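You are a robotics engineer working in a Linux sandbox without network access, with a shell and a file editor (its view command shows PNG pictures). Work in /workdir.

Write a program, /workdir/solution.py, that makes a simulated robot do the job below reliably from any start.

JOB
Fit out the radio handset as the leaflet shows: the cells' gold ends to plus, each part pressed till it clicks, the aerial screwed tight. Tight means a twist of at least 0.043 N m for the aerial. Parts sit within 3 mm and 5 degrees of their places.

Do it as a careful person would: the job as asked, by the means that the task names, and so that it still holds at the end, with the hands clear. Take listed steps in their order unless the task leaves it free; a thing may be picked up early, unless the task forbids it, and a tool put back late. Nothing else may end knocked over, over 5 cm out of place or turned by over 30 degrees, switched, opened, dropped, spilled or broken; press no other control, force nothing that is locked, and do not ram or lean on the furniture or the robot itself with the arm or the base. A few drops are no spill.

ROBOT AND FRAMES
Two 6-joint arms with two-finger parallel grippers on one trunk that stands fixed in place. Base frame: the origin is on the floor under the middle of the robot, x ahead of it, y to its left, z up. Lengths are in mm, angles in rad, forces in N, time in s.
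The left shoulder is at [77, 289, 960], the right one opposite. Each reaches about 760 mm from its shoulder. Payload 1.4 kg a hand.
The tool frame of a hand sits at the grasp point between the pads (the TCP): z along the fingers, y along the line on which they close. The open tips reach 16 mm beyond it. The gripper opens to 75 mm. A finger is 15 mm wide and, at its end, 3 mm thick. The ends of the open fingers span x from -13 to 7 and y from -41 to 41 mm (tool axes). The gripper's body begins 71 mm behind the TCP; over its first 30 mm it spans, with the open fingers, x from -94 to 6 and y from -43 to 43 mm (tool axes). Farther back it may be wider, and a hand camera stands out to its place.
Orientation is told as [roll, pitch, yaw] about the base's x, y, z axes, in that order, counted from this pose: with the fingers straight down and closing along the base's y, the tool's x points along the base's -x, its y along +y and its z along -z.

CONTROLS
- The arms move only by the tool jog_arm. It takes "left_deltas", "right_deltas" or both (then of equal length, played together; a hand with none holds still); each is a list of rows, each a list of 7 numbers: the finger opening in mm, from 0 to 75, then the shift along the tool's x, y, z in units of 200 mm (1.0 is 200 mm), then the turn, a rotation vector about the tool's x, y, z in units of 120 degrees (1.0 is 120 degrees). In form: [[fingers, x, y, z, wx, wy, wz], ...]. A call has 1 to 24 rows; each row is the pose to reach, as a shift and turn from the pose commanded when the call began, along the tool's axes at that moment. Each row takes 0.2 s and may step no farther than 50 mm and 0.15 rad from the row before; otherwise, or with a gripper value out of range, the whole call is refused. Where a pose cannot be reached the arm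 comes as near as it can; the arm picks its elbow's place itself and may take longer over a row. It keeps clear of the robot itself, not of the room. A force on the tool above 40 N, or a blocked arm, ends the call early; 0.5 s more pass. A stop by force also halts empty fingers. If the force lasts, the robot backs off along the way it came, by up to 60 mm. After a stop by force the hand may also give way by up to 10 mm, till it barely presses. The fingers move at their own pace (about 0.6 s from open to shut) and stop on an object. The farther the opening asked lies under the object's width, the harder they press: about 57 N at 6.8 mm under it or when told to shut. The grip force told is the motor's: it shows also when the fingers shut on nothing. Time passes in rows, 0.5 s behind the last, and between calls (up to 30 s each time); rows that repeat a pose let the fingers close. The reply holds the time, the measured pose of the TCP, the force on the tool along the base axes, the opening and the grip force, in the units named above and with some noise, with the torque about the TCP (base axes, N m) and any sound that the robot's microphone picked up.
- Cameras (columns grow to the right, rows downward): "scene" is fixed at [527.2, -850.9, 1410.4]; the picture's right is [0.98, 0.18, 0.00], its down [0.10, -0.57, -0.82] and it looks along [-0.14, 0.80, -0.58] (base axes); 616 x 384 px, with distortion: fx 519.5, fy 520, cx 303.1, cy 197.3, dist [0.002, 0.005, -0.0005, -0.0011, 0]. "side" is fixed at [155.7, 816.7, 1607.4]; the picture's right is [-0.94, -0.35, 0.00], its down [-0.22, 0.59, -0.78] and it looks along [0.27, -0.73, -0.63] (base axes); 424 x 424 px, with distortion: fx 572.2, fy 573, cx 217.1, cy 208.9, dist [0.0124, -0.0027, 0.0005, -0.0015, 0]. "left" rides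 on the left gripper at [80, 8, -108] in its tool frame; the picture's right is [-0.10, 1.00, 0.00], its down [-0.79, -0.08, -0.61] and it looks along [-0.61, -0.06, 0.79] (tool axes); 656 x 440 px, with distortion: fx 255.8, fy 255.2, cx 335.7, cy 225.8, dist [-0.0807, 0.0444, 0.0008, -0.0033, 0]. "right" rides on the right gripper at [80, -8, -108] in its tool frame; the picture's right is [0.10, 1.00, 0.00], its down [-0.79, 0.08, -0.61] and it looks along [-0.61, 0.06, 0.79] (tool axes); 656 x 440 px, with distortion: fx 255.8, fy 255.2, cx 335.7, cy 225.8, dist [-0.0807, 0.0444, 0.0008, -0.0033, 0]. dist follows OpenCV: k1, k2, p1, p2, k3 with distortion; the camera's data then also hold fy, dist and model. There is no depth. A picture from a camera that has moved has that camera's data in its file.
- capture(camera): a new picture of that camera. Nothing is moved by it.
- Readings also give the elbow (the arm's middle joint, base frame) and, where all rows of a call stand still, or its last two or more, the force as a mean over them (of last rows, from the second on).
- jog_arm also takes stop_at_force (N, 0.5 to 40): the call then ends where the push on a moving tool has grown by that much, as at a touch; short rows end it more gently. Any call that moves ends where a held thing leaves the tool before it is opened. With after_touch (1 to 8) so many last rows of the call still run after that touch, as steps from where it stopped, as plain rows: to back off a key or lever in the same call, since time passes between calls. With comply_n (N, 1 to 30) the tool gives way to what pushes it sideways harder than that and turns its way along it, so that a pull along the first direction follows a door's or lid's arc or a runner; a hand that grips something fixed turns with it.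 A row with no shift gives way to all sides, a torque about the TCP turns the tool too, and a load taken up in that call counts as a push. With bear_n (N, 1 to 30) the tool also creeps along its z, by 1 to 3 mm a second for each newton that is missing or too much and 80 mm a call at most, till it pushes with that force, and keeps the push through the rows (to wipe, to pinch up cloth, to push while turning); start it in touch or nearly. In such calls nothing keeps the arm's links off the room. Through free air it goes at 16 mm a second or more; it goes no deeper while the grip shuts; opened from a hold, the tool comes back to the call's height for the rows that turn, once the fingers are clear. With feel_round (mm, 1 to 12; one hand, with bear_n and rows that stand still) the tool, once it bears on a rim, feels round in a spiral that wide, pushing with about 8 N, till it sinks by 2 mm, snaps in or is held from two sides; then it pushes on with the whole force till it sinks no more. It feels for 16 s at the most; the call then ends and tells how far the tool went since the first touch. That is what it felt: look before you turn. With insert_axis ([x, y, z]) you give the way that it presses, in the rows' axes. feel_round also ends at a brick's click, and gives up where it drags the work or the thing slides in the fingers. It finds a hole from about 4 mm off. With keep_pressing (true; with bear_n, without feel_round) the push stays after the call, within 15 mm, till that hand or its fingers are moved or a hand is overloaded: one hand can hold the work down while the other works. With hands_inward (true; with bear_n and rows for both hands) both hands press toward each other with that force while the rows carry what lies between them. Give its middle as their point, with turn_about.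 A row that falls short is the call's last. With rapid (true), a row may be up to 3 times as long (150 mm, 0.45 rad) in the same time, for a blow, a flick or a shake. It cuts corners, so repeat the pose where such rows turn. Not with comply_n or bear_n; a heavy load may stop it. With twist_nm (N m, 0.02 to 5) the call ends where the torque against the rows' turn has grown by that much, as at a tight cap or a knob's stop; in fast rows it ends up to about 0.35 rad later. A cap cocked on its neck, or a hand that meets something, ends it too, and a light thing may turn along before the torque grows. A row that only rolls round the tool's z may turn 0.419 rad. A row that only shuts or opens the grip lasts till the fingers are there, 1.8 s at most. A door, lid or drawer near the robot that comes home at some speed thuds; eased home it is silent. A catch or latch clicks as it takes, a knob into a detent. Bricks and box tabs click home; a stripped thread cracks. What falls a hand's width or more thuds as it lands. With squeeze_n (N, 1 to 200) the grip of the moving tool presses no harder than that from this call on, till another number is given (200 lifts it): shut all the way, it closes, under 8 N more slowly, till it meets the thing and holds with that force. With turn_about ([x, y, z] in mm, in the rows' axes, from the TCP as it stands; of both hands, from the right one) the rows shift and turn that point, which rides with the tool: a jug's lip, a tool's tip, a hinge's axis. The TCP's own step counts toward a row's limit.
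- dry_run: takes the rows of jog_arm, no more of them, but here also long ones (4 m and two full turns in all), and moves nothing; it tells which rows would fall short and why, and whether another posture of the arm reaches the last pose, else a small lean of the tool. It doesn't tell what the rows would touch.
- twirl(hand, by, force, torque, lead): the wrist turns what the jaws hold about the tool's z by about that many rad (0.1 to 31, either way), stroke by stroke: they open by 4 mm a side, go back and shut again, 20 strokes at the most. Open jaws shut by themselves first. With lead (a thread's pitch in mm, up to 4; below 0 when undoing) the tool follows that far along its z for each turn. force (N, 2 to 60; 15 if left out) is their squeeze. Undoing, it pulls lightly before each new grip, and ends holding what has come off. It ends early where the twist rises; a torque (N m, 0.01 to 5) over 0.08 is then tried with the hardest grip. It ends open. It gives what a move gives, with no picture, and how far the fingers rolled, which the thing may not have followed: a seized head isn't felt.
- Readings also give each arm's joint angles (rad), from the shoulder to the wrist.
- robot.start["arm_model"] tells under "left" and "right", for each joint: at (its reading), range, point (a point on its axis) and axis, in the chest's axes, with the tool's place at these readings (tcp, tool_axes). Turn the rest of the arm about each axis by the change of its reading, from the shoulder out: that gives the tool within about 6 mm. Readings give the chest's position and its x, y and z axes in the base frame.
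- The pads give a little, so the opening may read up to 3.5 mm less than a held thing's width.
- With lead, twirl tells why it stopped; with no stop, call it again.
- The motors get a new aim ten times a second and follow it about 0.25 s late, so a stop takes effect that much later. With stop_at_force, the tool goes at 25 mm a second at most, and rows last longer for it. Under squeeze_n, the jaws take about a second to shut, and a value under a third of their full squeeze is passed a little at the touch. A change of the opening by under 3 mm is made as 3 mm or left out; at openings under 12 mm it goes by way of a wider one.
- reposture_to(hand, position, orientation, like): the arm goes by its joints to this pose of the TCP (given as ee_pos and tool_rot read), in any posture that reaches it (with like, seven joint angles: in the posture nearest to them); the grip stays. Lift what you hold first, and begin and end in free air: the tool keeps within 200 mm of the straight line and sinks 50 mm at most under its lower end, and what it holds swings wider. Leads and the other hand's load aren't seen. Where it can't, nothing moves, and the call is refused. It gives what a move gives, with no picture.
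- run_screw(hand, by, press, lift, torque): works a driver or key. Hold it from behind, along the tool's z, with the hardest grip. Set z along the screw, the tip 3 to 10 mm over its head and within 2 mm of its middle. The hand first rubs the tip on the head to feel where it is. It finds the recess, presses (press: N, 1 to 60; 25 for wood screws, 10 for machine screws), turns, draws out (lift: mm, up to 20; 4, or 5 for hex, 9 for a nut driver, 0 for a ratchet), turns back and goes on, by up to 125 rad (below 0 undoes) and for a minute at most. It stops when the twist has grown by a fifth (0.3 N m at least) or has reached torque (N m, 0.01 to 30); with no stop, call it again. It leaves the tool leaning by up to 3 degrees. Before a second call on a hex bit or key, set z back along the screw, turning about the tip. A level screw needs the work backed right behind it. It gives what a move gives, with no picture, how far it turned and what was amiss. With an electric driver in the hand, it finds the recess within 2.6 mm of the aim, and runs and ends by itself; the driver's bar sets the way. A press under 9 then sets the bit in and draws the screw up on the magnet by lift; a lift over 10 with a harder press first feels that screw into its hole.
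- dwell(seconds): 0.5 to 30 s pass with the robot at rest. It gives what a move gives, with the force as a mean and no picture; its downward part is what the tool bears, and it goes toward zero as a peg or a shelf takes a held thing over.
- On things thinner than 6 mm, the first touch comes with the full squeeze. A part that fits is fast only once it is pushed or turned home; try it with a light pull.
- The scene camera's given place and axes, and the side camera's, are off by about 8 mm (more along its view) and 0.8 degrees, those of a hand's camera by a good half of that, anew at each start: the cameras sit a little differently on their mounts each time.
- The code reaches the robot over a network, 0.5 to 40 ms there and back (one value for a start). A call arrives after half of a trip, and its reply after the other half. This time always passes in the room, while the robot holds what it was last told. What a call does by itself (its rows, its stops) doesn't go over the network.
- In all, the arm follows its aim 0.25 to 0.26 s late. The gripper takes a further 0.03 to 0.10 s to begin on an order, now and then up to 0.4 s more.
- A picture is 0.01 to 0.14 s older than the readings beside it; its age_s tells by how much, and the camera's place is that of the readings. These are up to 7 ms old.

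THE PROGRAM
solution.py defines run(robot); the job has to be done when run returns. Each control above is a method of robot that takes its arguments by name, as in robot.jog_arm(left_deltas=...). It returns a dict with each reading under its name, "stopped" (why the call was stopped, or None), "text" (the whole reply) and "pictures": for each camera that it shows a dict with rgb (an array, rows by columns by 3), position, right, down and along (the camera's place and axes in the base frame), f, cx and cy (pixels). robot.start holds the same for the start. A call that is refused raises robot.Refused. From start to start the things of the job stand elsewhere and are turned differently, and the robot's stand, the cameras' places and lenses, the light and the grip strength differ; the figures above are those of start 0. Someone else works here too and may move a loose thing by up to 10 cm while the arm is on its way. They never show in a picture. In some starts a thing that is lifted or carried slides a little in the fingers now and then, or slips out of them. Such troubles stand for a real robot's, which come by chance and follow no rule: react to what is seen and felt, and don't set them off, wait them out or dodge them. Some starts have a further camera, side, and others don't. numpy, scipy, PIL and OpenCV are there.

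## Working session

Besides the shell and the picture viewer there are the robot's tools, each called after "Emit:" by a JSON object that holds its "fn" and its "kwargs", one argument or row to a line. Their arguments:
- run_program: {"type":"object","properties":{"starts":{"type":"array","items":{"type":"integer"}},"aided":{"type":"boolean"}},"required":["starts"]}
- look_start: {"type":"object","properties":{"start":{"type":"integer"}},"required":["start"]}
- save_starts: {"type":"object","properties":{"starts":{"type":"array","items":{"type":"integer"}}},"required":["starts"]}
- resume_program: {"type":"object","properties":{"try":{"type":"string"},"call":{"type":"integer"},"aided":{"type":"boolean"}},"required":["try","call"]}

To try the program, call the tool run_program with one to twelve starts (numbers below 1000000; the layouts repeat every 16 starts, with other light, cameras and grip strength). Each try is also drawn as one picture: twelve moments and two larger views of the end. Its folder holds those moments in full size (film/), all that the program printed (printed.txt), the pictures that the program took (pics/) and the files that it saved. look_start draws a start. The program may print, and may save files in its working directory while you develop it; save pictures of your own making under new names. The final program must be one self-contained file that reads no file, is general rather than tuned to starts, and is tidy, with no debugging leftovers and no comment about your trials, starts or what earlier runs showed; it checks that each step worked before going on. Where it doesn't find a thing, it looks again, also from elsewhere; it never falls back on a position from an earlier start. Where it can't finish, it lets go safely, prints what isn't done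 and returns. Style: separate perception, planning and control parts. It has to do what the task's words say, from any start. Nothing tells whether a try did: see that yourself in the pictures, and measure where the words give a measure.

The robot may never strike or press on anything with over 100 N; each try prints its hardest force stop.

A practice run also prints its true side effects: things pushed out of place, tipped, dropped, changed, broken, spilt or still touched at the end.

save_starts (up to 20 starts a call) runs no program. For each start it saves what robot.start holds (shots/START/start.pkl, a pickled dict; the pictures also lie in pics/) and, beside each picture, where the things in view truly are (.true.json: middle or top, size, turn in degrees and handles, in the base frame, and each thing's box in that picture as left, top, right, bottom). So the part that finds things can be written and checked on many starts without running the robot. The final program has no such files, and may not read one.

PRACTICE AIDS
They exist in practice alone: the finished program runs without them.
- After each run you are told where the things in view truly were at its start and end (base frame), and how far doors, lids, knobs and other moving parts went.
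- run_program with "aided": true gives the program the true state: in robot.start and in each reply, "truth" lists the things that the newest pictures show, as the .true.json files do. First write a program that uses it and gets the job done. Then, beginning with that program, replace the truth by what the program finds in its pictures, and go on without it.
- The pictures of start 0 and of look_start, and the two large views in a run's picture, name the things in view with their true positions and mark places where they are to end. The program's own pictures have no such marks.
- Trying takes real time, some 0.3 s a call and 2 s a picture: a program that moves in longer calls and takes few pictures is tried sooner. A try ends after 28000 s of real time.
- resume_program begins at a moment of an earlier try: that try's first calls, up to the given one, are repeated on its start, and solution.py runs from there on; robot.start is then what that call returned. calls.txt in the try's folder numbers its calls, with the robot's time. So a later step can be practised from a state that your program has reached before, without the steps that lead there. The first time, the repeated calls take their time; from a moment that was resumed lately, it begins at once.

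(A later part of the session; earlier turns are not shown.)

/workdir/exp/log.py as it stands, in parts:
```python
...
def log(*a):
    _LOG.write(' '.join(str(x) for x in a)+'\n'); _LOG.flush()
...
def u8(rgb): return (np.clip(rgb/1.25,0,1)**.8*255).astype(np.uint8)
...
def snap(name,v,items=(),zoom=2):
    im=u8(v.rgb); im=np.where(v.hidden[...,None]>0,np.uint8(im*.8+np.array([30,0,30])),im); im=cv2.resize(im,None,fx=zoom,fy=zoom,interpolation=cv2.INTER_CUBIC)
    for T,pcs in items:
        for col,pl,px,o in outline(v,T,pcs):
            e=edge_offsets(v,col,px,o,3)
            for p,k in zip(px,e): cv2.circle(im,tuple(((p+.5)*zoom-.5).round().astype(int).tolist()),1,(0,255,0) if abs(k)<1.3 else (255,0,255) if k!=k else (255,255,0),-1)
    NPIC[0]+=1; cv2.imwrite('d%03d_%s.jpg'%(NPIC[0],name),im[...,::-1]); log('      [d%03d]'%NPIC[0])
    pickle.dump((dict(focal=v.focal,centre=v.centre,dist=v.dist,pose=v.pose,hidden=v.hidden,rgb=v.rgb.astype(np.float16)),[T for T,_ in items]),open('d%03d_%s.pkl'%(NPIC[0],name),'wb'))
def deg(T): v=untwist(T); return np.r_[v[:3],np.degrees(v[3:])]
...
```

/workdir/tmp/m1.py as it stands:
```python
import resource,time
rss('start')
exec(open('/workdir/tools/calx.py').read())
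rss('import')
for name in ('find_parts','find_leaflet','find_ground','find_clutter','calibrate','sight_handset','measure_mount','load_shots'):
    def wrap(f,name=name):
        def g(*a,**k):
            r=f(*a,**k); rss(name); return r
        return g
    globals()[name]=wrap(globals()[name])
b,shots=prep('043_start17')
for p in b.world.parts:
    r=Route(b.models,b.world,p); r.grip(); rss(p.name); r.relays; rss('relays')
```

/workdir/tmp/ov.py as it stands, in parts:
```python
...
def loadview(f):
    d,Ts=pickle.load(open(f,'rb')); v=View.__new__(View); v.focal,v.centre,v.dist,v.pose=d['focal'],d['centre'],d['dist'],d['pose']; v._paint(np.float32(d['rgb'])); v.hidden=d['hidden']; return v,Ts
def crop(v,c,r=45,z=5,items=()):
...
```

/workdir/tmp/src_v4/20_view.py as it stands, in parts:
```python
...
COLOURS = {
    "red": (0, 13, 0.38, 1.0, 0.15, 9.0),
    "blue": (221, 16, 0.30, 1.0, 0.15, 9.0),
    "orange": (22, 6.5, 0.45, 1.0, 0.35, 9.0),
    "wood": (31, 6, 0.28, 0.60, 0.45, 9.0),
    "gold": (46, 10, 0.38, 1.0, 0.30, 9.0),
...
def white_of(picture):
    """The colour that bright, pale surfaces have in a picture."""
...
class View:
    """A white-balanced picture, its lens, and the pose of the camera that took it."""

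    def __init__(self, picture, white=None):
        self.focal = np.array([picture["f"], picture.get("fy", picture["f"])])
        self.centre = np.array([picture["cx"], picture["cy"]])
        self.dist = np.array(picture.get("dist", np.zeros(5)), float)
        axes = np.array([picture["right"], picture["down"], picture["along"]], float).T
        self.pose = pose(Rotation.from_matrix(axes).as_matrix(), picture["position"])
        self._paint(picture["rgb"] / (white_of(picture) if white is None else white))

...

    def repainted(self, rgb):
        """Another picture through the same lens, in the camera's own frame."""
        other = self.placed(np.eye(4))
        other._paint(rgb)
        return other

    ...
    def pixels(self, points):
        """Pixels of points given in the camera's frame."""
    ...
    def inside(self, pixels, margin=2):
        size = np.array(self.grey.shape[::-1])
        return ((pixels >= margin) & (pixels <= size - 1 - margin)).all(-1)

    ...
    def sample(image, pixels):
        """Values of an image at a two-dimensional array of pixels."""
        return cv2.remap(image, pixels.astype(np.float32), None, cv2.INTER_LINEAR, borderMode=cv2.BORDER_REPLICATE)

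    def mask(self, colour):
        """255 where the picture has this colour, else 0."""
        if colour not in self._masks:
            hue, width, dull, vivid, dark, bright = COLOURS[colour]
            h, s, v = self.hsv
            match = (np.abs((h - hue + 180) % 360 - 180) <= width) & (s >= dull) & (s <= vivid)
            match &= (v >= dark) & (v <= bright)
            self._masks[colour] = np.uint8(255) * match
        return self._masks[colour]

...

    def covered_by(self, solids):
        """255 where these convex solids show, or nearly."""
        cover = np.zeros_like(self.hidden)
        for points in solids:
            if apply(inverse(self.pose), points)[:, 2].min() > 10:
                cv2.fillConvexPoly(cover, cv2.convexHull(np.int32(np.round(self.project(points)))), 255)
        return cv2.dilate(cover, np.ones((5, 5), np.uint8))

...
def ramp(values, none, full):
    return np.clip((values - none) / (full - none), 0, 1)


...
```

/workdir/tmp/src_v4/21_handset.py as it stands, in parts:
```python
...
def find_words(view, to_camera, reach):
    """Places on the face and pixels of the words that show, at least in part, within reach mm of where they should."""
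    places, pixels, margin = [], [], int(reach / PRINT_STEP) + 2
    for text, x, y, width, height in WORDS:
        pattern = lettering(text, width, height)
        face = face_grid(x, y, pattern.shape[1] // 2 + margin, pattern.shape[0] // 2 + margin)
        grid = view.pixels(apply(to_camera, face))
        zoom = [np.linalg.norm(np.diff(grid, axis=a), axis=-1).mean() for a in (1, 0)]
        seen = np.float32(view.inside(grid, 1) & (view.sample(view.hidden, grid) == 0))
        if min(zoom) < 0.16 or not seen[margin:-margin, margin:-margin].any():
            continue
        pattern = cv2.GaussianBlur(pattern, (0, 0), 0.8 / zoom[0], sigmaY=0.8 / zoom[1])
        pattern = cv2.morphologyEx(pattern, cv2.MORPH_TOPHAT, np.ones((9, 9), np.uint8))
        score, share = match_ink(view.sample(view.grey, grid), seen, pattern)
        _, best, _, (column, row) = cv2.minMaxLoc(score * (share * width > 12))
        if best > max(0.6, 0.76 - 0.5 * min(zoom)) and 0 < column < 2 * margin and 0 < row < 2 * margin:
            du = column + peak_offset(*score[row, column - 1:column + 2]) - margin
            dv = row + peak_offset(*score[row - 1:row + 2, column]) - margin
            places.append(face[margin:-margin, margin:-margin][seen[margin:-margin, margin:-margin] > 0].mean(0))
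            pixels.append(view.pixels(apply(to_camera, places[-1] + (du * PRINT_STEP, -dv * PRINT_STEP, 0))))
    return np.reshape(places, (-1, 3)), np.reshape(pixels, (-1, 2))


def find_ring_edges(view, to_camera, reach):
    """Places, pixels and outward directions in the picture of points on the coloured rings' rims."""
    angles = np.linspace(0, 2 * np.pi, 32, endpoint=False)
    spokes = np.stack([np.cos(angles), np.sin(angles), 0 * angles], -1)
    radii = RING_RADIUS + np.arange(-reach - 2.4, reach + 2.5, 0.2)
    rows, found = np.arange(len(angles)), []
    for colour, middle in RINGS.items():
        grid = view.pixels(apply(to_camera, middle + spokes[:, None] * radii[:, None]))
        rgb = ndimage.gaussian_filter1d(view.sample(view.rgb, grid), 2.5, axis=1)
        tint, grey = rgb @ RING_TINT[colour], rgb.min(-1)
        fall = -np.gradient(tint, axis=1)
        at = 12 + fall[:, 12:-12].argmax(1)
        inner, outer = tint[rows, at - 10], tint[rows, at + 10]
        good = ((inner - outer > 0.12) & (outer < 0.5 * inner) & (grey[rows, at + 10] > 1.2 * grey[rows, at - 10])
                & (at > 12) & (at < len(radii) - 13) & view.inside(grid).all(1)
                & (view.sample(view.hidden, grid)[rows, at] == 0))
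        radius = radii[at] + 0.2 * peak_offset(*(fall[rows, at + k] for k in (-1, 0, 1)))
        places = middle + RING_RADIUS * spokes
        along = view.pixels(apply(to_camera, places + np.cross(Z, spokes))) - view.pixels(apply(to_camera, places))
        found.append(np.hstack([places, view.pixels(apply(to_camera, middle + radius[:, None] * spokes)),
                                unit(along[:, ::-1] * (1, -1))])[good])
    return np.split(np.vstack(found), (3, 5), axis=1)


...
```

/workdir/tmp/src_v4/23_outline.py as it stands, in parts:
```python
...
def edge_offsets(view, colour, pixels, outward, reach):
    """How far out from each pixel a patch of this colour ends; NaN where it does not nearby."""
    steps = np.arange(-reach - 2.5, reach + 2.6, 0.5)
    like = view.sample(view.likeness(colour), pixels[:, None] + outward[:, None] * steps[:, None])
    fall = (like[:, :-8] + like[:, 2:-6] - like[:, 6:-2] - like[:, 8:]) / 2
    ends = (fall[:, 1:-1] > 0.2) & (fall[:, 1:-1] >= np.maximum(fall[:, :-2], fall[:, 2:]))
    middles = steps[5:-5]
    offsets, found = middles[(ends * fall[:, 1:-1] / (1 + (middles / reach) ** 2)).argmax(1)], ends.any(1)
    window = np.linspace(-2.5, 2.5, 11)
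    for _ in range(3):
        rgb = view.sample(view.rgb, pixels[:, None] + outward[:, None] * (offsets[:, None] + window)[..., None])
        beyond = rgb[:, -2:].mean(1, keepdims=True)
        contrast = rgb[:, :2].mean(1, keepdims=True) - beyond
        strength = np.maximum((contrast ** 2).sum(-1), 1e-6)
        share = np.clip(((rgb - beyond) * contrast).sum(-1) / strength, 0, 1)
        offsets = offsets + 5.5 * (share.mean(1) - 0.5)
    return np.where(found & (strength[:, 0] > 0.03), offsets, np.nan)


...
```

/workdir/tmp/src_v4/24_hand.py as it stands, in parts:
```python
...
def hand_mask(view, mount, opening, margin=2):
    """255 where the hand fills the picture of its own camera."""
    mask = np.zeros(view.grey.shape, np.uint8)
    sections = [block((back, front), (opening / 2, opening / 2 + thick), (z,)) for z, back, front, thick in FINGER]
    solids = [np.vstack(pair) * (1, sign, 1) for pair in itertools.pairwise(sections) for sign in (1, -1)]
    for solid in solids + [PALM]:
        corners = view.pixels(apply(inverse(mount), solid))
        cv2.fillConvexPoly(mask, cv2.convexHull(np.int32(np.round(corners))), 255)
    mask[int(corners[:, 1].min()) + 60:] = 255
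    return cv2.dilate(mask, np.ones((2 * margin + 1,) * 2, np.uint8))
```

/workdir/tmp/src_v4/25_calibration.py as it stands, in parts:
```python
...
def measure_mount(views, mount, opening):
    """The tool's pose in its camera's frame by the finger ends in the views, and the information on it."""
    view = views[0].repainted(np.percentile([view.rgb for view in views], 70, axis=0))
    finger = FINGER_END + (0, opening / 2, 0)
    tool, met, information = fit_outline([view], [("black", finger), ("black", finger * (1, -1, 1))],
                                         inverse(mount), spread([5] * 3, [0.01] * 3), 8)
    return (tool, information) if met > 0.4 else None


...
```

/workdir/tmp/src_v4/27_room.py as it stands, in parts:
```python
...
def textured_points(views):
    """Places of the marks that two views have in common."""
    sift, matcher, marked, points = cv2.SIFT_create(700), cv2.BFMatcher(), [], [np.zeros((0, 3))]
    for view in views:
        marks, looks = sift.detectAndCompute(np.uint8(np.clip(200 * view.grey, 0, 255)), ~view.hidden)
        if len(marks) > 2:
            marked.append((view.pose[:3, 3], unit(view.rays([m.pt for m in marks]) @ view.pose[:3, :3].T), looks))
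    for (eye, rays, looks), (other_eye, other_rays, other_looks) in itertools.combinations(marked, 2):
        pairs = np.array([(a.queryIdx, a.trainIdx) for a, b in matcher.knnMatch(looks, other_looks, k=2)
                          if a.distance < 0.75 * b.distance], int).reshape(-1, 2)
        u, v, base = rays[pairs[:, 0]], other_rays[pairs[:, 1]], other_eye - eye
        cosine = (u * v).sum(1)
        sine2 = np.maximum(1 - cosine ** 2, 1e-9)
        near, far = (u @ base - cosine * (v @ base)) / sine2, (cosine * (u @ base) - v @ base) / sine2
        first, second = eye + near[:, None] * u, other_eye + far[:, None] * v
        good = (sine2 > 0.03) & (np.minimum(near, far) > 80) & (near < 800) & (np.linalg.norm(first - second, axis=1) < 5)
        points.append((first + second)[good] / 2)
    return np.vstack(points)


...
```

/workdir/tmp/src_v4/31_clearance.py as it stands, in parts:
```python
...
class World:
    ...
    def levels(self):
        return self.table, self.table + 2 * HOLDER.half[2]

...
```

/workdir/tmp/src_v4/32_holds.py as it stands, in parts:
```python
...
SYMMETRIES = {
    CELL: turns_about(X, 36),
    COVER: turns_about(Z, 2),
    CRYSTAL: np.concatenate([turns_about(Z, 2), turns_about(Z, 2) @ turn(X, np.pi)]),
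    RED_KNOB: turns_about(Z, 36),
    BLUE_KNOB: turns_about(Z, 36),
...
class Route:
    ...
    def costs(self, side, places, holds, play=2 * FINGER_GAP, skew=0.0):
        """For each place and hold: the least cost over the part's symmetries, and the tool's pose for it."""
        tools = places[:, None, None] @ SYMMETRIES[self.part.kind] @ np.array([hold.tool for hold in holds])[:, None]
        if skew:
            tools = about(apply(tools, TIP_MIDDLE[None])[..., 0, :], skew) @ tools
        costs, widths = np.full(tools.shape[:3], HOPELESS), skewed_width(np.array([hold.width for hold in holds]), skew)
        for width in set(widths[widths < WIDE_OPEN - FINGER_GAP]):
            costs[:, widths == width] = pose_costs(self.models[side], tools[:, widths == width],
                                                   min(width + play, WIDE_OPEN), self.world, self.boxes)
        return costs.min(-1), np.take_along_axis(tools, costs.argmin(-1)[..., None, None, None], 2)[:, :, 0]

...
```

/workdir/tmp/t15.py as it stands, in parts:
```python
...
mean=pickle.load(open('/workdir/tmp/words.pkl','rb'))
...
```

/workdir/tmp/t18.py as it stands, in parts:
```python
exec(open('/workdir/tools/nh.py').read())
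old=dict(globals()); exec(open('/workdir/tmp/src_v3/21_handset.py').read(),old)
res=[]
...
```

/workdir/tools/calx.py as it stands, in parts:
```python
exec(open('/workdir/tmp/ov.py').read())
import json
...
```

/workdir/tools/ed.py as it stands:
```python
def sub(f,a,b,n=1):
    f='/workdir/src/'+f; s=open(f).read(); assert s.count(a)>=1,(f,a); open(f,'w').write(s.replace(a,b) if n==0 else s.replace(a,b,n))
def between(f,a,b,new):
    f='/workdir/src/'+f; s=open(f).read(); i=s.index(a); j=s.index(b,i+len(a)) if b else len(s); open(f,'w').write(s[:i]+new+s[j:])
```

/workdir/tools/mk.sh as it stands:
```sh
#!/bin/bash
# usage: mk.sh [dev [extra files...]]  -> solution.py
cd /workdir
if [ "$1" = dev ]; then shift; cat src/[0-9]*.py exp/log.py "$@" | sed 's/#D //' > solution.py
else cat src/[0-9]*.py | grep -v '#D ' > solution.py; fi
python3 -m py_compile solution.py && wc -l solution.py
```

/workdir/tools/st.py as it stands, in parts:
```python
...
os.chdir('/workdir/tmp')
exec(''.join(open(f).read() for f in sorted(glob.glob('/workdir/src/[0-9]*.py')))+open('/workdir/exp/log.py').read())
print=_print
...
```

```bash
cd /workdir && cat > tmp/e.py <<'E'
exec(open('/workdir/tools/ed.py').read())
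sub('20_view.py','''    """A white-balanced picture, its lens, and the pose of the camera that took it."""''','''    """A picture, its white and its lens, and the pose of the camera that took it."""''')
between('20_view.py','''        self._paint(picture["rgb"] /''','    def repainted','''        self.white = np.float32(white_of(picture) if white is None else white)
        self._paint(picture["rgb"])

    def _paint(self, rgb):
        self.rgb = np.ascontiguousarray(rgb, np.uint8)
        self.hidden, self.lookalikes, self._tints = np.zeros(self.rgb.shape[:2], np.uint8), {}, {}

''')
sub('20_view.py','self.grey.shape[::-1]','self.hidden.shape[::-1]')
between('20_view.py','    def mask(self, colour):','    def covered_by','''    def colours(self, pixels):
        """White-balanced colours at a two-dimensional array of pixels."""
        return self.sample(self.rgb, pixels) / self.white

    def _tint(self, colour):
        """The mask of a colour and the likeness to it. To spare memory, only those of two colours are kept."""
        if colour not in self._tints:
            hue, width, dull, vivid, dark, bright = COLOURS[colour]
            h, s, v = cv2.split(cv2.cvtColor(cv2.GaussianBlur(self.rgb / self.white, (0, 0), 0.8), cv2.COLOR_RGB2HSV))
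            off = np.minimum(np.abs(h - hue), 360 - np.abs(h - hue))
            match = (off <= width) & (s >= dull) & (s <= vivid) & (v >= dark) & (v <= bright)
            like = (ramp(off, 1.8 * width, width) * ramp(s, 0.35 * dull - 0.01, 1.1 * dull)
                    * ramp(s, 1.6 * vivid, vivid) * ramp(v, 1.6 * bright, 0.6 * bright))
            if len(self._tints) == 2:
                del self._tints[next(iter(self._tints))]
            self._tints[colour] = np.uint8(255) * match, np.uint8(255 * like)
        return self._tints[colour]

    def mask(self, colour):
        """255 where the picture has this colour, else 0."""
        return self._tint(colour)[0]

    def likeness(self, colour, pixels):
        """How near each of these pixels comes to a colour, from 0 to 1, in shade as in light."""
        return self.sample(self._tint(colour)[1], pixels) / 255

''')
sub('21_handset.py','view.sample(view.grey, grid)','view.colours(grid).mean(-1)')
sub('21_handset.py','view.sample(view.rgb, grid)','view.colours(grid)')
sub('23_outline.py','view.sample(view.rgb, pixels','view.colours(pixels')
sub('23_outline.py','view.sample(view.likeness(colour), pixels','view.likeness(colour, pixels')
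sub('24_hand.py','np.zeros(view.grey.shape, np.uint8)','np.zeros_like(view.hidden)')
sub('25_calibration.py','np.percentile([view.rgb for view in views], 70, axis=0)','np.sort([view.rgb for view in views], axis=0)[round(0.7 * (len(views) - 1))]')
sub('27_room.py','''        marks, looks = sift.detectAndCompute(np.uint8(np.clip(200 * view.grey, 0, 255)), ~view.hidden)
''','''        rows = slice(np.flatnonzero(view.hidden.min(1) == 0).max(initial=0) + 20)
        grey = np.uint8(np.clip(200 * (view.rgb[rows] / view.white).mean(-1), 0, 255))
        marks, looks = sift.detectAndCompute(grey, ~view.hidden[rows])
''')
between('32_holds.py','''        tools = places[:, None, None] @ SYMM''','''        if skew:''','''        if len(places) > 1 and len(places) * len(holds) > 500:
            halves = [self.costs(side, half, holds, play, skew) for half in np.array_split(places, 2)]
            return tuple(map(np.concatenate, zip(*halves)))
        tools = places[:, None, None] @ SYMMETRIES[self.part.kind] @ np.array([hold.tool for hold in holds])[:, None]
''')
s=open('/workdir/exp/log.py').read()
s=s.replace("im=u8(v.rgb);","im=u8(v.rgb/v.white);").replace("rgb=v.rgb.astype(np.float16))","rgb=v.rgb,white=v.white)")
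open('/workdir/exp/log.py','w').write(s)
s=open('/workdir/tmp/ov.py').read()
s=s.replace("v._paint(np.float32(d['rgb']));","v.white=d.get('white',np.float32([170]*3)); v._paint(d['rgb'] if 'white' in d else np.clip(np.float32(d['rgb'])*170+.5,0,255));").replace("u8(v.rgb)","u8(v.rgb/v.white)")
open('/workdir/tmp/ov.py','w').write(s)
E
python3 tmp/e.py && python3 tmp/m1.py && grep found tmp/log.txt && grep found runs/043_start17/log.txt | head -6
```

```text
start peak 11 MB now 11 cpu 0.0
import peak 102 MB now 102 cpu 0.6
load_shots peak 136 MB now 136 cpu 1.0
measure_mount peak 159 MB now 147 cpu 1.1
measure_mount peak 160 MB now 137 cpu 1.2
sight_handset peak 191 MB now 192 cpu 2.5
calibrate peak 192 MB now 192 cpu 2.5
find_parts peak 193 MB now 194 cpu 3.3
find_parts peak 193 MB now 194 cpu 7.2
find_parts peak 193 MB now 194 cpu 7.7
find_parts peak 193 MB now 194 cpu 11.8
find_parts peak 193 MB now 194 cpu 12.9
find_parts peak 193 MB now 194 cpu 22.3
find_parts peak 194 MB now 194 cpu 23.0
find_leaflet peak 323 MB now 239 cpu 26.1
find_ground peak 323 MB now 239 cpu 26.3
find_clutter peak 323 MB now 239 cpu 26.4
first cell peak 323 MB now 240 cpu 26.5
relays peak 323 MB now 240 cpu 28.3
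second cell peak 323 MB now 240 cpu 28.3
relays peak 323 MB now 240 cpu 30.0
cover peak 323 MB now 240 cpu 30.0
relays peak 323 MB now 240 cpu 30.6
crystal peak 323 MB now 240 cpu 31.4
relays peak 323 MB now 240 cpu 31.4
red knob peak 323 MB now 240 cpu 31.5
relays peak 323 MB now 240 cpu 32.2
blue knob peak 323 MB now 240 cpu 32.2
relays peak 323 MB now 240 cpu 33.0
aerial peak 323 MB now 240 cpu 33.0
relays peak 323 MB now 240 cpu 33.1
```

```bash
cd /workdir && cat > tmp/e.py <<'E'
exec(open('/workdir/tools/ed.py').read())
between('27_room.py','''    near = np.abs(normals @ points.T''','''    for _ in range(3):''','''    levels = (normals * corners[0]).sum(1)
    support = np.array([(np.abs(points @ normal - level) < 4).sum() for normal, level in zip(normals, levels)])
    support *= np.linalg.norm(normals[:, :2], axis=1) > 0.7
    if support.max() < max(30, 0.1 * len(points)):
        return None
    near = np.abs(points @ normals[support.argmax()] - levels[support.argmax()]) < 4
''')
E
python3 tmp/e.py && python3 tmp/m1.py | tail -19 | head -6; cat tmp/t21.py; sed -i 's/^exec(.*$/exec((str().join(open(f).read() for f in sorted(glob.glob("\/workdir\/src\/[0-9]*.py")))).replace("#D ","" if os.environ.get("DEV") else "#D ")+open("\/workdir\/exp\/log.py").read())/' tools/st.py; DEV=1 python3 tmp/m1.py >/dev/null; grep found tmp/log.txt;  grep found runs/043_start17/log.txt | head -6
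```

```text
find_parts peak 194 MB now 194 cpu 22.4
find_parts peak 194 MB now 194 cpu 23.1
find_leaflet peak 239 MB now 239 cpu 26.1
find_ground peak 239 MB now 239 cpu 26.3
find_clutter peak 239 MB now 240 cpu 26.4
first cell peak 239 MB now 194 cpu 26.4
exec(open('/workdir/tools/calx.py').read())
b=load_state('/workdir/tmp/b6.pkl'); w=b.world
def show(tag):
  for p in w.parts[1:3]:
    t=time.time(); g=Route(b.models,w,p).grip(); print(tag,p.name,g and (g.side,round(g.cost,1),round(lean(g.tool)),g.skew,g.hold.width,apply(g.hold.tool,TIP_MIDDLE)),'%.1f s'%(time.time()-t))
show('now')
FAR=np.arange(20,56,5)
HOLDS[CELL]+=pinches(14,[0,180],FAR[3:],[(-21,0,0),(21,0,0)],[2],6.0)
HOLDS[COVER]+=pinches(53.8, [0, 180], FAR[3:], [(-27, 0, 6), (27, 0, 6)], [4], 6.0)+ pinches(64.8, [90, 270], FAR[3:], [(0, -22, 6), (0, 22, 6)], [4], 6.0)
show('more')
w.parts[-1].pose=None; show('no aerial')
  found cell [([446.0, -127.0, 746.0], 0.91), ([470.0, -13.0, 751.0], 0.86)]
  found cover [([351.0, 48.0, 750.0], 0.95)]
  found crystal [([345.0, 221.0, 743.0], 1.0)]
  found red knob [([388.0, 287.0, 749.0], 1.0)]
  found blue knob [([542.0, 309.0, 749.0], 1.0)]
  found aerial [([491.0, -64.0, 797.0], 0.99)]
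  found cell [([446.0, -126.0, 746.0], 0.9), ([469.0, -13.0, 751.0], 0.86)]
  found cover [([351.0, 48.0, 750.0], 0.94)]
  found crystal [([345.0, 221.0, 742.0], 1.0)]
  found red knob [([388.0, 287.0, 749.0], 1.0)]
  found blue knob [([542.0, 309.0, 749.0], 1.0)]
  found aerial [([491.0, -63.0, 797.0], 0.99)]
```

```bash
cd /workdir && tools/mk.sh dev
```

```text
2457 solution.py
```

Emit:
{"fn": "run_program", "kwargs": {
  "starts": [32,35,44,45,46,47]
}}

```text
start 32: the program ran to its end; ended at 1031 s after 511 calls; force stops 0; side effects: none; picture: runs/044_start32/film.png
truly, at the start (base frame, mm): radio handset middle [512.0, -40.0, 767.0], turned -15.0 degrees; green cell middle [528.0, -178.0, 747.0], turned 19.0 degrees; green cell middle [544.0, -258.0, 747.0], turned -81.0 degrees; cell cover middle [456.0, 128.0, 752.0], turned 62.0 degrees; crystal middle [372.0, -50.0, 744.0], turned 130.0 degrees; red stick knob middle [329.0, 32.0, 750.0], turned 69.0 degrees; blue stick knob middle [362.0, 156.0, 750.0], turned 93.0 degrees; aerial middle [482.0, -198.0, 798.0], turned -77.0 degrees; cell holder middle [431.0, -210.0, 750.0], turned -77.0 degrees; black two-by-two sloped brick middle [405.0, -375.0, 752.0], turned 94.0 degrees; black two-by-two sloped brick middle [480.0, -375.0, 752.0], turned 97.0 degrees; yellow two-by-two sloped brick middle [405.0, -465.0, 752.0], turned 87.0 degrees; red two-by-two sloped brick middle [555.0, -375.0, 752.0], turned -90.0 degrees; red two-by-two sloped brick middle [480.0, -465.0, 752.0], turned 92.0 degrees; grey two-by-four building plate middle [555.0, -465.0, 745.0], turned -82.0 degrees; leaflet middle [728.0, -47.0, 873.0], turned -92.0 degrees
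truly, at the end (base frame, mm): radio handset middle [512.0, -40.0, 767.0], turned -16.0 degrees; green cell middle [511.0, -45.0, 781.0], turned -17.0 degrees; green cell middle [502.0, -74.0, 781.0], turned -16.0 degrees; cell cover middle [507.0, -60.0, 782.0], turned -16.0 degrees; crystal middle [486.0, 11.0, 782.0], turned 163.0 degrees; red stick knob middle [453.0, -30.0, 794.0], turned 73.0 degrees; blue stick knob middle [568.0, -64.0, 794.0], turned 60.0 degrees; aerial middle [524.0, -1.0, 825.0], turned -7.0 degrees; black two-by-two sloped brick middle [405.0, -375.0, 752.0], turned 94.0 degrees; cell holder middle [428.0, -211.0, 750.0], turned -77.0 degrees; black two-by-two sloped brick middle [480.0, -375.0, 752.0], turned 97.0 degrees; yellow two-by-two sloped brick middle [405.0, -465.0, 752.0], turned 87.0 degrees; red two-by-two sloped brick middle [480.0, -465.0, 752.0], turned 92.0 degrees; red two-by-two sloped brick middle [555.0, -375.0, 752.0], turned -90.0 degrees; grey two-by-four building plate middle [555.0, -465.0, 745.0], turned -82.0 degrees
truly, parts that move: toy wheel turns from 0 (shut) to 360 (open) degrees: 0 at the start, 0 to 0 on the way, 0 at the end
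  TROUBLE the cover is not where it was clock 315.7
  look round 0
The handset is fitted out.

start 35: the program ran to its end; ended at 1020 s after 500 calls; force stops 0; side effects: none; picture: runs/044_start35/film.png
truly, at the start (base frame, mm): radio handset middle [481.0, 114.0, 767.0], turned 8.0 degrees; green cell middle [631.0, -17.0, 747.0], turned 33.0 degrees; green cell middle [500.0, -134.0, 747.0], turned -143.0 degrees; cell cover middle [609.0, 294.0, 752.0], turned 11.0 degrees; crystal middle [394.0, 237.0, 744.0], turned 71.0 degrees; red stick knob middle [559.0, 220.0, 750.0], turned 79.0 degrees; blue stick knob middle [655.0, 172.0, 750.0], turned 148.0 degrees; aerial middle [523.0, -34.0, 798.0], turned -77.0 degrees; yellow two-by-two sloped brick middle [455.0, -315.0, 752.0], turned 87.0 degrees; toy wheel middle [535.0, -411.0, 754.0], turned to 0.0 degrees (shut 0.0, open 360.0); black two-by-two sloped brick middle [455.0, -225.0, 752.0], turned 94.0 degrees; toy wheel middle [535.0, -509.0, 754.0], turned to 0.0 degrees (shut 0.0, open 360.0); red two-by-two sloped brick middle [530.0, -315.0, 752.0], turned 92.0 degrees; cell holder middle [472.0, -45.0, 750.0], turned -77.0 degrees; dark grey wheeled base middle [575.0, -460.0, 758.0], turned -90.0 degrees; black two-by-four brick middle [530.0, -605.0, 752.0], turned -96.0 degrees
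truly, at the end (base frame, mm): radio handset middle [484.0, 112.0, 767.0], turned 8.0 degrees; green cell middle [488.0, 77.0, 781.0], turned 6.0 degrees; cell cover middle [486.0, 91.0, 782.0], turned 8.0 degrees; crystal middle [438.0, 147.0, 782.0], turned -172.0 degrees; red stick knob middle [425.0, 96.0, 794.0], turned -117.0 degrees; blue stick knob middle [544.0, 112.0, 794.0], turned 170.0 degrees; aerial middle [478.0, 152.0, 825.0], turned -12.0 degrees; yellow two-by-two sloped brick middle [455.0, -315.0, 752.0], turned 87.0 degrees; black two-by-two sloped brick middle [455.0, -225.0, 752.0], turned 94.0 degrees; red two-by-two sloped brick middle [530.0, -315.0, 752.0], turned 92.0 degrees; black two-by-two sloped brick middle [530.0, -225.0, 752.0], turned 97.0 degrees; toy wheel middle [535.0, -411.0, 754.0], turned to 0.0 degrees (shut 0.0, open 360.0); dark grey wheeled base middle [575.0, -460.0, 758.0], turned -90.0 degrees; toy wheel middle [535.0, -509.0, 754.0], turned to 0.0 degrees (shut 0.0, open 360.0); grey two-by-four building plate middle [605.0, -315.0, 745.0], turned -82.0 degrees
truly, parts that move: toy wheel turns from 0 (shut) to 360 (open) degrees: 0 at the start, 0 to 0 on the way, 0 at the end; toy wheel turns from 0 (shut) to 360 (open) degrees: 0 at the start, 0 to 0 on the way, 0 at the end; toy wheel turns from 0 (shut) to 360 (open) degrees: 0 at the start, 0 to 0 on the way, 0 at the end
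The handset is fitted out.

start 44: the program ran to its end; ended at 1487 s after 860 calls; force stops 0; side effects: none; picture: runs/044_start44/film.png
truly, at the start (base frame, mm): radio handset middle [345.0, 84.0, 767.0], turned -147.0 degrees; green cell middle [466.0, -95.0, 747.0], turned 112.0 degrees; green cell middle [300.0, -202.0, 747.0], turned -60.0 degrees; cell cover middle [521.0, 26.0, 752.0], turned -53.0 degrees; crystal middle [550.0, 187.0, 744.0], turned -166.0 degrees; red stick knob middle [538.0, 143.0, 750.0], turned 30.0 degrees; blue stick knob middle [620.0, 81.0, 750.0], turned 153.0 degrees; aerial middle [293.0, -89.0, 798.0], turned -137.0 degrees; cell holder middle [257.0, -51.0, 750.0], turned -137.0 degrees; black two-by-two sloped brick middle [180.0, -216.0, 752.0], turned 52.0 degrees; red two-by-two sloped brick middle [233.0, -269.0, 752.0], turned -135.0 degrees; leaflet middle [614.0, -150.0, 873.0], turned -137.0 degrees; grey two-by-four building plate middle [170.0, -332.0, 745.0], turned -127.0 degrees
truly, at the end (base frame, mm): radio handset middle [344.0, 82.0, 767.0], turned -146.0 degrees; green cell middle [324.0, 112.0, 781.0], turned -146.0 degrees; cell cover middle [333.0, 100.0, 782.0], turned 34.0 degrees; crystal middle [400.0, 70.0, 782.0], turned 34.0 degrees; red stick knob middle [390.0, 122.0, 794.0], turned -55.0 degrees; blue stick knob middle [387.0, -29.0, 750.0], turned 152.0 degrees; aerial middle [293.0, -89.0, 798.0], turned -137.0 degrees; red two-by-two sloped brick middle [233.0, -269.0, 752.0], turned -135.0 degrees; grey two-by-four building plate middle [170.0, -332.0, 745.0], turned -127.0 degrees; black two-by-two sloped brick middle [180.0, -216.0, 752.0],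 turned 52.0 degrees; leaflet middle [201.0, -568.0, 873.0], turned -135.0 degrees; red two-by-two sloped brick middle [117.0, -279.0, 752.0], turned 47.0 degrees; black two-by-two sloped brick middle [127.0, -163.0, 752.0], turned 49.0 degrees; leaflet middle [614.0, -150.0, 873.0], turned -137.0 degrees; cell holder middle [257.0, -51.0, 750.0], turned -137.0 degrees
truly, parts that move: toy wheel turns from 0 (shut) to 360 (open) degrees: 0 at the start, 0 to 0 on the way, 0 at the end
  TROUBLE the left arm stopped: out of reach clock 668.3
  TROUBLE the left arm stopped: out of reach clock 708.1
  TROUBLE the left arm stopped: out of reach clock 732.8
  TROUBLE the left arm stopped: out of reach clock 750.1
  TROUBLE the left arm stopped: out of reach clock 767.3
  TROUBLE the left arm stopped: out of reach clock 784.5
  TROUBLE the left arm stopped: out of reach clock 801.7
  TROUBLE the left arm stopped: out of reach clock 818.8
  TROUBLE the left arm stopped: out of reach clock 836.1
  TROUBLE the left arm stopped: out of reach clock 853.3
  TROUBLE the left arm stopped: out of reach clock 868.1
  TROUBLE the left arm stopped: out of reach clock 882.7
  TROUBLE the left arm stopped: out of reach clock 917.7
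  TROUBLE the left arm stopped: out of reach clock 945.0
  TROUBLE the left arm stopped: out of reach clock 960.0
  TROUBLE the left arm stopped: out of reach clock 990.0
  TROUBLE the left arm stopped: out of reach clock 1007.1
  TROUBLE the left arm stopped: out of reach clock 1024.2
  TROUBLE the left arm stopped: out of reach clock 1041.6
  TROUBLE the left arm stopped: out of reach clock 1071.3
  TROUBLE the left arm stopped: out of reach clock 1086.1
  TROUBLE the left arm stopped: out of reach clock 1111.0
  TROUBLE the left arm stopped: out of reach clock 1123.2
  TROUBLE the left arm stopped: out of reach clock 1147.9
  TROUBLE the left arm stopped: out of reach clock 1165.0
  TROUBLE the left arm stopped: out of reach clock 1192.2
  TROUBLE the left arm stopped: out of reach clock 1209.3
  TROUBLE the left arm stopped: out of reach clock 1236.8
  TROUBLE the left arm stopped: out of reach clock 1261.7
  TROUBLE the left arm stopped: out of reach clock 1276.8
  TROUBLE the left arm stopped: out of reach clock 1294.3
  TROUBLE the left arm stopped: out of reach clock 1314.0
  TROUBLE the left arm stopped: out of reach clock 1341.5
  TROUBLE the left arm stopped: out of reach clock 1363.7
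  TROUBLE the left arm stopped: out of reach clock 1378.3
  TROUBLE the left arm stopped: out of reach clock 1408.2
  TROUBLE the left arm stopped: out of reach clock 1427.8
  TROUBLE the left arm stopped: out of reach clock 1442.6
  TROUBLE the left arm stopped: out of reach clock 1462.4
Stopped: the left arm stopped: out of reach
Not fitted: blue knob, aerial

start 45: the program ran to its end; ended at 1012 s after 501 calls; force stops 0; side effects: none; picture: runs/044_start45/film.png
truly, at the start (base frame, mm): radio handset middle [455.0, 110.0, 767.0], turned -90.0 degrees; green cell middle [595.0, -16.0, 747.0], turned 80.0 degrees; green cell middle [382.0, -3.0, 747.0], turned -161.0 degrees; cell cover middle [575.0, 86.0, 752.0], turned -170.0 degrees; crystal middle [347.0, 275.0, 744.0], turned 98.0 degrees; red stick knob middle [498.0, 254.0, 750.0], turned -41.0 degrees; blue stick knob middle [342.0, 68.0, 750.0], turned -90.0 degrees; aerial middle [514.0, -124.0, 798.0], turned -112.0 degrees; cell holder middle [466.0, -105.0, 750.0], turned -112.0 degrees; black two-by-two sloped brick middle [405.0, -225.0, 752.0], turned 94.0 degrees; black two-by-two sloped brick middle [480.0, -225.0, 752.0], turned 97.0 degrees; yellow two-by-two sloped brick middle [405.0, -315.0, 752.0], turned 87.0 degrees; red two-by-two sloped brick middle [555.0, -225.0, 752.0], turned -90.0 degrees; red two-by-two sloped brick middle [480.0, -315.0, 752.0], turned 92.0 degrees
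truly, at the end (base frame, mm): radio handset middle [454.0, 112.0, 767.0], turned -90.0 degrees; green cell middle [418.0, 112.0, 781.0], turned -90.0 degrees; green cell middle [448.0, 112.0, 781.0], turned -92.0 degrees; cell cover middle [433.0, 112.0, 782.0], turned 90.0 degrees; crystal middle [495.0, 152.0, 782.0], turned 90.0 degrees; red stick knob middle [446.0, 172.0, 794.0], turned -121.0 degrees; blue stick knob middle [446.0, 52.0, 794.0], turned -152.0 degrees; aerial middle [494.0, 112.0, 825.0], turned -69.0 degrees; yellow two-by-two sloped brick middle [405.0, -315.0, 752.0], turned 87.0 degrees; black two-by-two sloped brick middle [405.0, -225.0, 752.0], turned 94.0 degrees; red two-by-two sloped brick middle [480.0, -315.0, 752.0], turned 92.0 degrees; black two-by-two sloped brick middle [480.0, -225.0, 752.0], turned 97.0 degrees; toy wheel middle [485.0, -411.0, 754.0], turned to 0.0 degrees (shut 0.0, open 360.0); dark grey wheeled base middle [525.0, -460.0, 758.0], turned -90.0 degrees; grey two-by-four building plate middle [555.0, -315.0, 745.0], turned -82.0 degrees; red two-by-two sloped brick middle [555.0, -225.0, 752.0], turned -90.0 degrees
truly, parts that move: toy wheel turns from 0 (shut) to 360 (open) degrees: 0 at the start, 0 to 0 on the way, 0 at the end
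The handset is fitted out.

start 46: the program ran to its end; ended at 1236 s after 592 calls; force stops 0; side effects: none; picture: runs/044_start46/film.png
truly, at the start (base frame, mm): radio handset middle [469.0, 9.0, 767.0], turned -80.0 degrees; green cell middle [621.0, -68.0, 747.0], turned 102.0 degrees; green cell middle [625.0, -181.0, 747.0], turned -158.0 degrees; cell cover middle [602.0, 96.0, 752.0], turned 102.0 degrees; crystal middle [368.0, 63.0, 744.0], turned -11.0 degrees; red stick knob middle [533.0, 244.0, 750.0], turned 14.0 degrees; blue stick knob middle [445.0, 133.0, 750.0], turned -122.0 degrees; aerial middle [518.0, -165.0, 798.0], turned -92.0 degrees; cell holder middle [466.0, -163.0, 750.0], turned -92.0 degrees; black two-by-two sloped brick middle [455.0, -325.0, 752.0], turned 94.0 degrees; black two-by-two sloped brick middle [530.0, -325.0, 752.0], turned 97.0 degrees; yellow two-by-two sloped brick middle [455.0, -415.0, 752.0], turned 87.0 degrees; red two-by-two sloped brick middle [605.0, -325.0, 752.0], turned -90.0 degrees; red two-by-two sloped brick middle [530.0, -415.0, 752.0], turned 92.0 degrees
truly, at the end (base frame, mm): radio handset middle [468.0, 11.0, 767.0], turned -79.0 degrees; green cell middle [462.0, 10.0, 782.0], turned -76.0 degrees; green cell middle [433.0, 4.0, 781.0], turned -79.0 degrees; cell cover middle [448.0, 7.0, 782.0], turned 101.0 degrees; crystal middle [501.0, 58.0, 782.0], turned -80.0 degrees; red stick knob middle [449.0, 68.0, 794.0], turned -56.0 degrees; blue stick knob middle [472.0, -50.0, 794.0], turned 176.0 degrees; aerial middle [508.0, 19.0, 825.0], turned -30.0 degrees; black two-by-two sloped brick middle [455.0, -325.0, 752.0], turned 94.0 degrees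; yellow two-by-two sloped brick middle [455.0, -415.0, 752.0], turned 87.0 degrees; black two-by-two sloped brick middle [530.0, -325.0, 752.0], turned 97.0 degrees; cell holder middle [464.0, -164.0, 750.0], turned -92.0 degrees; red two-by-two sloped brick middle [530.0, -415.0, 752.0], turned 92.0 degrees; red two-by-two sloped brick middle [605.0, -325.0, 752.0], turned -90.0 degrees; toy wheel middle [535.0, -511.0, 754.0], turned to 0.0 degrees (shut 0.0, open 360.0)
truly, parts that move: toy wheel turns from 0 (shut) to 360 (open) degrees: 0 at the start, 0 to 0 on the way, 0 at the end
The handset is fitted out.

start 47: the program ran to its end; ended at 1088 s after 526 calls; force stops 0; side effects: none; picture: runs/044_start47/film.png
truly, at the start (base frame, mm): radio handset middle [540.0, 68.0, 767.0], turned 171.0 degrees; green cell middle [400.0, -134.0, 747.0], turned 150.0 degrees; green cell middle [623.0, -112.0, 747.0], turned -175.0 degrees; cell cover middle [537.0, 215.0, 752.0], turned 58.0 degrees; crystal middle [448.0, 199.0, 744.0], turned 170.0 degrees; red stick knob middle [392.0, 268.0, 750.0], turned -140.0 degrees; blue stick knob middle [406.0, 185.0, 750.0], turned 175.0 degrees; aerial middle [506.0, -57.0, 798.0], turned -79.0 degrees; yellow two-by-two sloped brick middle [455.0, -315.0, 752.0], turned 87.0 degrees; toy wheel middle [535.0, -411.0, 754.0], turned to 0.0 degrees (shut 0.0, open 360.0); black two-by-two sloped brick middle [455.0, -225.0, 752.0], turned 94.0 degrees; toy wheel middle [535.0, -509.0, 754.0], turned to 0.0 degrees (shut 0.0, open 360.0); red two-by-two sloped brick middle [530.0, -315.0, 752.0], turned 92.0 degrees; dark grey wheeled base middle [575.0, -460.0, 758.0], turned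 -90.0 degrees; black two-by-four brick middle [530.0, -605.0, 752.0], turned -96.0 degrees; black two-by-two sloped brick middle [530.0, -225.0, 752.0], turned 97.0 degrees
truly, at the end (base frame, mm): radio handset middle [538.0, 66.0, 767.0], turned 171.0 degrees; green cell middle [544.0, 102.0, 781.0], turned 172.0 degrees; cell cover middle [541.0, 87.0, 782.0], turned -8.0 degrees; crystal middle [572.0, 20.0, 782.0], turned 169.0 degrees; red stick knob middle [599.0, 65.0, 794.0], turned 131.0 degrees; blue stick knob middle [480.0, 83.0, 794.0], turned 146.0 degrees; aerial middle [532.0, 27.0, 825.0], turned -48.0 degrees; yellow two-by-two sloped brick middle [455.0, -315.0, 752.0], turned 87.0 degrees; black two-by-two sloped brick middle [455.0, -225.0, 752.0], turned 94.0 degrees; red two-by-two sloped brick middle [530.0, -315.0, 752.0], turned 92.0 degrees; black two-by-two sloped brick middle [530.0, -225.0, 752.0], turned 97.0 degrees; toy wheel middle [535.0, -411.0, 754.0], turned to 0.0 degrees (shut 0.0, open 360.0); cell holder middle [452.0, -67.0, 750.0], turned -81.0 degrees; dark grey wheeled base middle [575.0, -460.0, 758.0], turned -90.0 degrees; toy wheel middle [535.0, -509.0, 754.0], turned to 0.0 degrees (shut 0.0, open 360.0); grey two-by-four building plate middle [605.0, -315.0, 745.0], turned -82.0 degrees
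truly, parts that move: toy wheel turns from 0 (shut) to 360 (open) degrees: 0 at the start, 0 to 0 on the way, 0 at the end; toy wheel turns from 0 (shut) to 360 (open) degrees: 0 at the start, 0 to 0 on the way, 0 at the end; toy wheel turns from 0 (shut) to 360 (open) degrees: 0 at the start, 0 to 0 on the way, 0 at the end; toy wheel turns from 0 (shut) to 360 (open) degrees: 0 at the start, 0 to 0 on the way, 0 at the end
The handset is fitted out.
```

```bash
cd /workdir; grep -v 'held False\|handset moved\|path\| trim \|fits\|\[d' runs/044_start44/log.txt | awk '/FITTED red/{f=1} f' | head -60 | cut -c1-420
```

```text
FITTED red knob clock 613.8
  @308 
  take blue knob left cost 2.2 lean 30 skew 0.0 opening 38 [620.3  83.4 750.1]
    part [9.2 3.0 0.3 0.0 0.0 2.4]
    part [ 1.8  0.2  1.6  0.0 -0.0 -0.4]
    part [-0.6  0.8  0.6  0.0 -0.0 -0.2]
    width 16.4 of 17.5 [ 0.3 -1.2  1.7  0.1  0.1 -0.3]
  @323 
  deliver blue knob seat lean 30 [286.4  55.1 808.9]
    trimmed [ 0.0  3.0 16.2] [0.0 0.1 0.1] [-1.0  0.9 -0.2] w 16.4 
    lowered [ 0.2 -1.5  7.1] [-1.6  0.0  0.2] [-1.6  1.4  1.8] w 16.4 
   STOP [[1005, 323, 2187, 416, 2049, 1159], [1005, 326, 2189, 410, 2049, 1160], [1005, 330, 2191, 405, 2049, 1160], [1005, 333, 2193, 400, 2049, 1160], [1005, 336, 2195, 395, 2049, 1160], [1005, 339, 2196, 391, 2049, 1160], [1005, 341, 2197, 388, 2049, 1160], [1005, 342, 2198, 386, 2049, 1160], [1005, 342, 2198, 386, 2049, 1160]] [1000.7  295.1 2169.6  436.4 2046.6 1158.0] {'left hand out of reach, approached as far
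  TROUBLE the left arm stopped: out of reach clock 668.3
  @339 
  deliver blue knob seat lean 30 [285.5  55.5 809.1]
    trimmed [ 0.2  2.3 15.5] [-0.3  0.1  0.1] [-1.2  2.1  0.1] w 16.4 
    lowered [ 0.3 -2.3  6.8] [-1.8  0.0  0.1] [-2.6  2.4  0.9] w 16.4 
   STOP [[1007, 324, 2185, 421, 2053, 1159], [1007, 328, 2187, 416, 2053, 1159], [1007, 331, 2189, 410, 2053, 1159], [1007, 334, 2191, 405, 2053, 1159], [1007, 337, 2193, 401, 2053, 1160], [1007, 340, 2194, 397, 2053, 1160], [1007, 342, 2195, 394, 2053, 1160], [1007, 343, 2196, 392, 2053, 1160], [1007, 343, 2196, 392, 2053, 1160]] [1003.8  297.2 2167.1  442.5 2051.0 1158.8] {'left hand out of reach, approached as far
  TROUBLE the left arm stopped: out of reach clock 708.1
  @360 
  deliver blue knob seat lean 30 [285.4  55.5 809.3]
    trimmed [ 0.4  3.1 16.3] [-0.4 -0.2  0.0] [-1.2  1.9  0.1] w 16.4 
    lowered [ 0.5 -1.7  6.6] [-2.1 -0.3  0.1] [-2.1  3.9  1.7] w 16.4 
   STOP [[1003, 329, 2179, 424, 2045, 1154], [1003, 333, 2182, 417, 2045, 1154], [1003, 337, 2184, 412, 2045, 1154], [1003, 340, 2186, 406, 2045, 1154], [1003, 343, 2187, 402, 2045, 1155], [1003, 345, 2189, 398, 2045, 1155], [1003, 347, 2190, 396, 2045, 1155], [1003, 347, 2190, 396, 2045, 1155]] [1000.1  301.1 2161.8  444.9 2043.4 1155.1] {'left hand out of reach, approached as far as the arm can': "row 1 (row 1: the
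  TROUBLE the left arm stopped: out of reach clock 732.8
  @375 
  deliver blue knob seat lean 30 [285.5  55.5 809.2]
    trimmed [-0.1  3.0 15.9] [-0.1  0.2  0.3] [-0.6  1.9 -0.2] w 16.4 
    lowered [-0.1 -1.7  6.9] [-1.7  0.1  0.4] [-0.9  2.6  0.6] w 16.4 
   STOP [[1005, 323, 2187, 418, 2052, 1162], [1005, 327, 2189, 412, 2052, 1162], [1005, 330, 2191, 407, 2052, 1162], [1005, 334, 2193, 402, 2052, 1162], [1005, 336, 2194, 397, 2052, 1162], [1006, 339, 2196, 393, 2052, 1162], [1006, 341, 2197, 390, 2052, 1162], [1006, 342, 2198, 388, 2052, 1162], [1006, 342, 2198, 388, 2052, 1162]] [1002.2  296.3 2169.2  438.1 2049.5 1160.9] {'left hand out of reach, approached as far
  TROUBLE the left arm stopped: out of reach clock 750.1
  @387 
  deliver blue knob seat lean 30 [285.3  55.6 809.2]
    trimmed [ 0.3  3.3 16.5] [ 0.0 -0.1 -0.0] [-1.1  1.3  0.3] w 16.4 
    lowered [ 0.8 -1.8  6.9] [-1.7 -0.1 -0.1] [-2.1  3.5  2.2] w 16.4 
   STOP [[1004, 322, 2188, 415, 2045, 1153], [1004, 326, 2190, 409, 2045, 1153], [1004, 329, 2192, 404, 2045, 1153], [1004, 332, 2194, 399, 2045, 1153], [1004, 335, 2195, 395, 2045, 1153], [1004, 338, 2197, 391, 2045, 1153], [1004, 340, 2198, 388, 2045, 1153], [1004, 341, 2198, 386, 2045, 1153], [1004, 341, 2198, 386, 2045, 1153]] [ 999.7  294.5 2170.7  433.4 2042.0 1152.3] {'left hand out of reach, approached as far
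  TROUBLE the left arm stopped: out of reach clock 767.3
  @399 
  deliver blue knob seat lean 30 [285.7  55.5 809.2]
    trimmed [ 0.4  3.0 16.2] [-0.2  0.1 -0.1] [-0.9  2.0 -0.4] w 16.4 
    lowered [ 0.5 -2.1  7.1] [-1.9  0.0 -0.1] [-1.6  2.8  0.4] w 16.4 
   STOP [[1006, 322, 2188, 416, 2049, 1154], [1006, 326, 2191, 410, 2049, 1154], [1006, 329, 2193, 405, 2049, 1154], [1006, 333, 2195, 400, 2049, 1154], [1006, 335, 2196, 395, 2049, 1154], [1006, 338, 2198, 391, 2049, 1154], [1006, 340, 2199, 388, 2049, 1154], [1006, 341, 2200, 386, 2049, 1154], [1006, 341, 2200, 386, 2049, 1154]] [1002.5  294.4 2171.0  436.4 2046.5 1152.6] {'left hand out of reach, approached as far
  TROUBLE the left arm stopped: out of reach clock 784.5
  @412 
  deliver blue knob seat lean 30 [285.4  55.7 809.0]
    trimmed [ 0.3  3.2 16.3] [-0.3  0.4  0.1] [-1.2  2.2 -0.1] w 16.4 
    lowered [ 0.7 -1.9  6.8] [-2.0  0.3  0.1] [-1.1  2.4  2.4] w 16.4 
   STOP [[1008, 326, 2183, 423, 2053, 1161], [1009, 330, 2185, 417, 2053, 1161], [1009, 333, 2187, 412, 2053, 1161], [1009, 336, 2189, 407, 2053, 1161], [1009, 339, 2190, 403, 2053, 1161], [1009, 342, 2192, 399, 2053, 1161], [1009, 344, 2193, 396, 2053, 1161], [1009, 345, 2194, 394, 2053, 1161], [1009, 345, 2194, 394, 2053, 1161]] [1007.3  298.4 2165.7  442.7 2050.9 1159.4] {'left hand out of reach, approached as far
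  TROUBLE the left arm stopped: out of reach clock 801.7
  @424 
  deliver blue knob seat lean 30 [285.5  55.7 809.2]
    trimmed [ 0.1  3.1 16.3] [ 0.2 -0.5  0.1] [-1.0  1.8  0.3] w 16.4 
    lowered [ 0.3 -1.8  7.1] [-1.5 -0.5  0.1] [-1.9  3.3  1.9] w 16.4 
   STOP [[1001, 320, 2191, 411, 2042, 1156], [1002, 323, 2193, 405, 2042, 1156], [1002, 327, 2195, 400, 2042, 1157], [1002, 330, 2197, 394, 2042, 1157], [1002, 333, 2199, 390, 2042, 1157], [1002, 336, 2200, 386, 2042, 1157], [1002, 338, 2201, 383, 2042, 1157], [1002, 339, 2202, 381, 2042, 1157], [1002, 339, 2202, 381, 2042, 1157]] [ 998.5  292.8 2173.6  431.3 2038.8 1156.4] {'left hand out of reach, approached as far
  TROUBLE the left arm stopped: out of reach clock 818.8
  @436 
  deliver blue knob seat lean 30 [285.4  55.2 809.0]
    trimmed [ 0.2  3.4 16.8] [ 0.0 -0.4  0.1] [-1.2  1.2  0.1] w 16.4 
    lowered [ 0.2 -2.1  6.9] [-1.8 -0.4  0.1] [-3.1  3.4  1.7] w 16.4 
   STOP [[1000, 322, 2187, 416, 2041, 1155], [1000, 326, 2190, 411, 2041, 1155], [1000, 329, 2192, 405, 2041, 1155], [1000, 332, 2193, 400, 2041, 1155], [1001, 335, 2195, 396, 2041, 1155], [1001, 338, 2196, 392, 2041, 1155], [1001, 340, 2198, 389, 2041, 1155], [1001, 341, 2198, 387, 2041, 1155], [1001, 341, 2198, 387, 2041, 1155]] [ 997.5  294.6 2169.9  436.7 2038.8 1154.5] {'left hand out of reach, approached as far
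```

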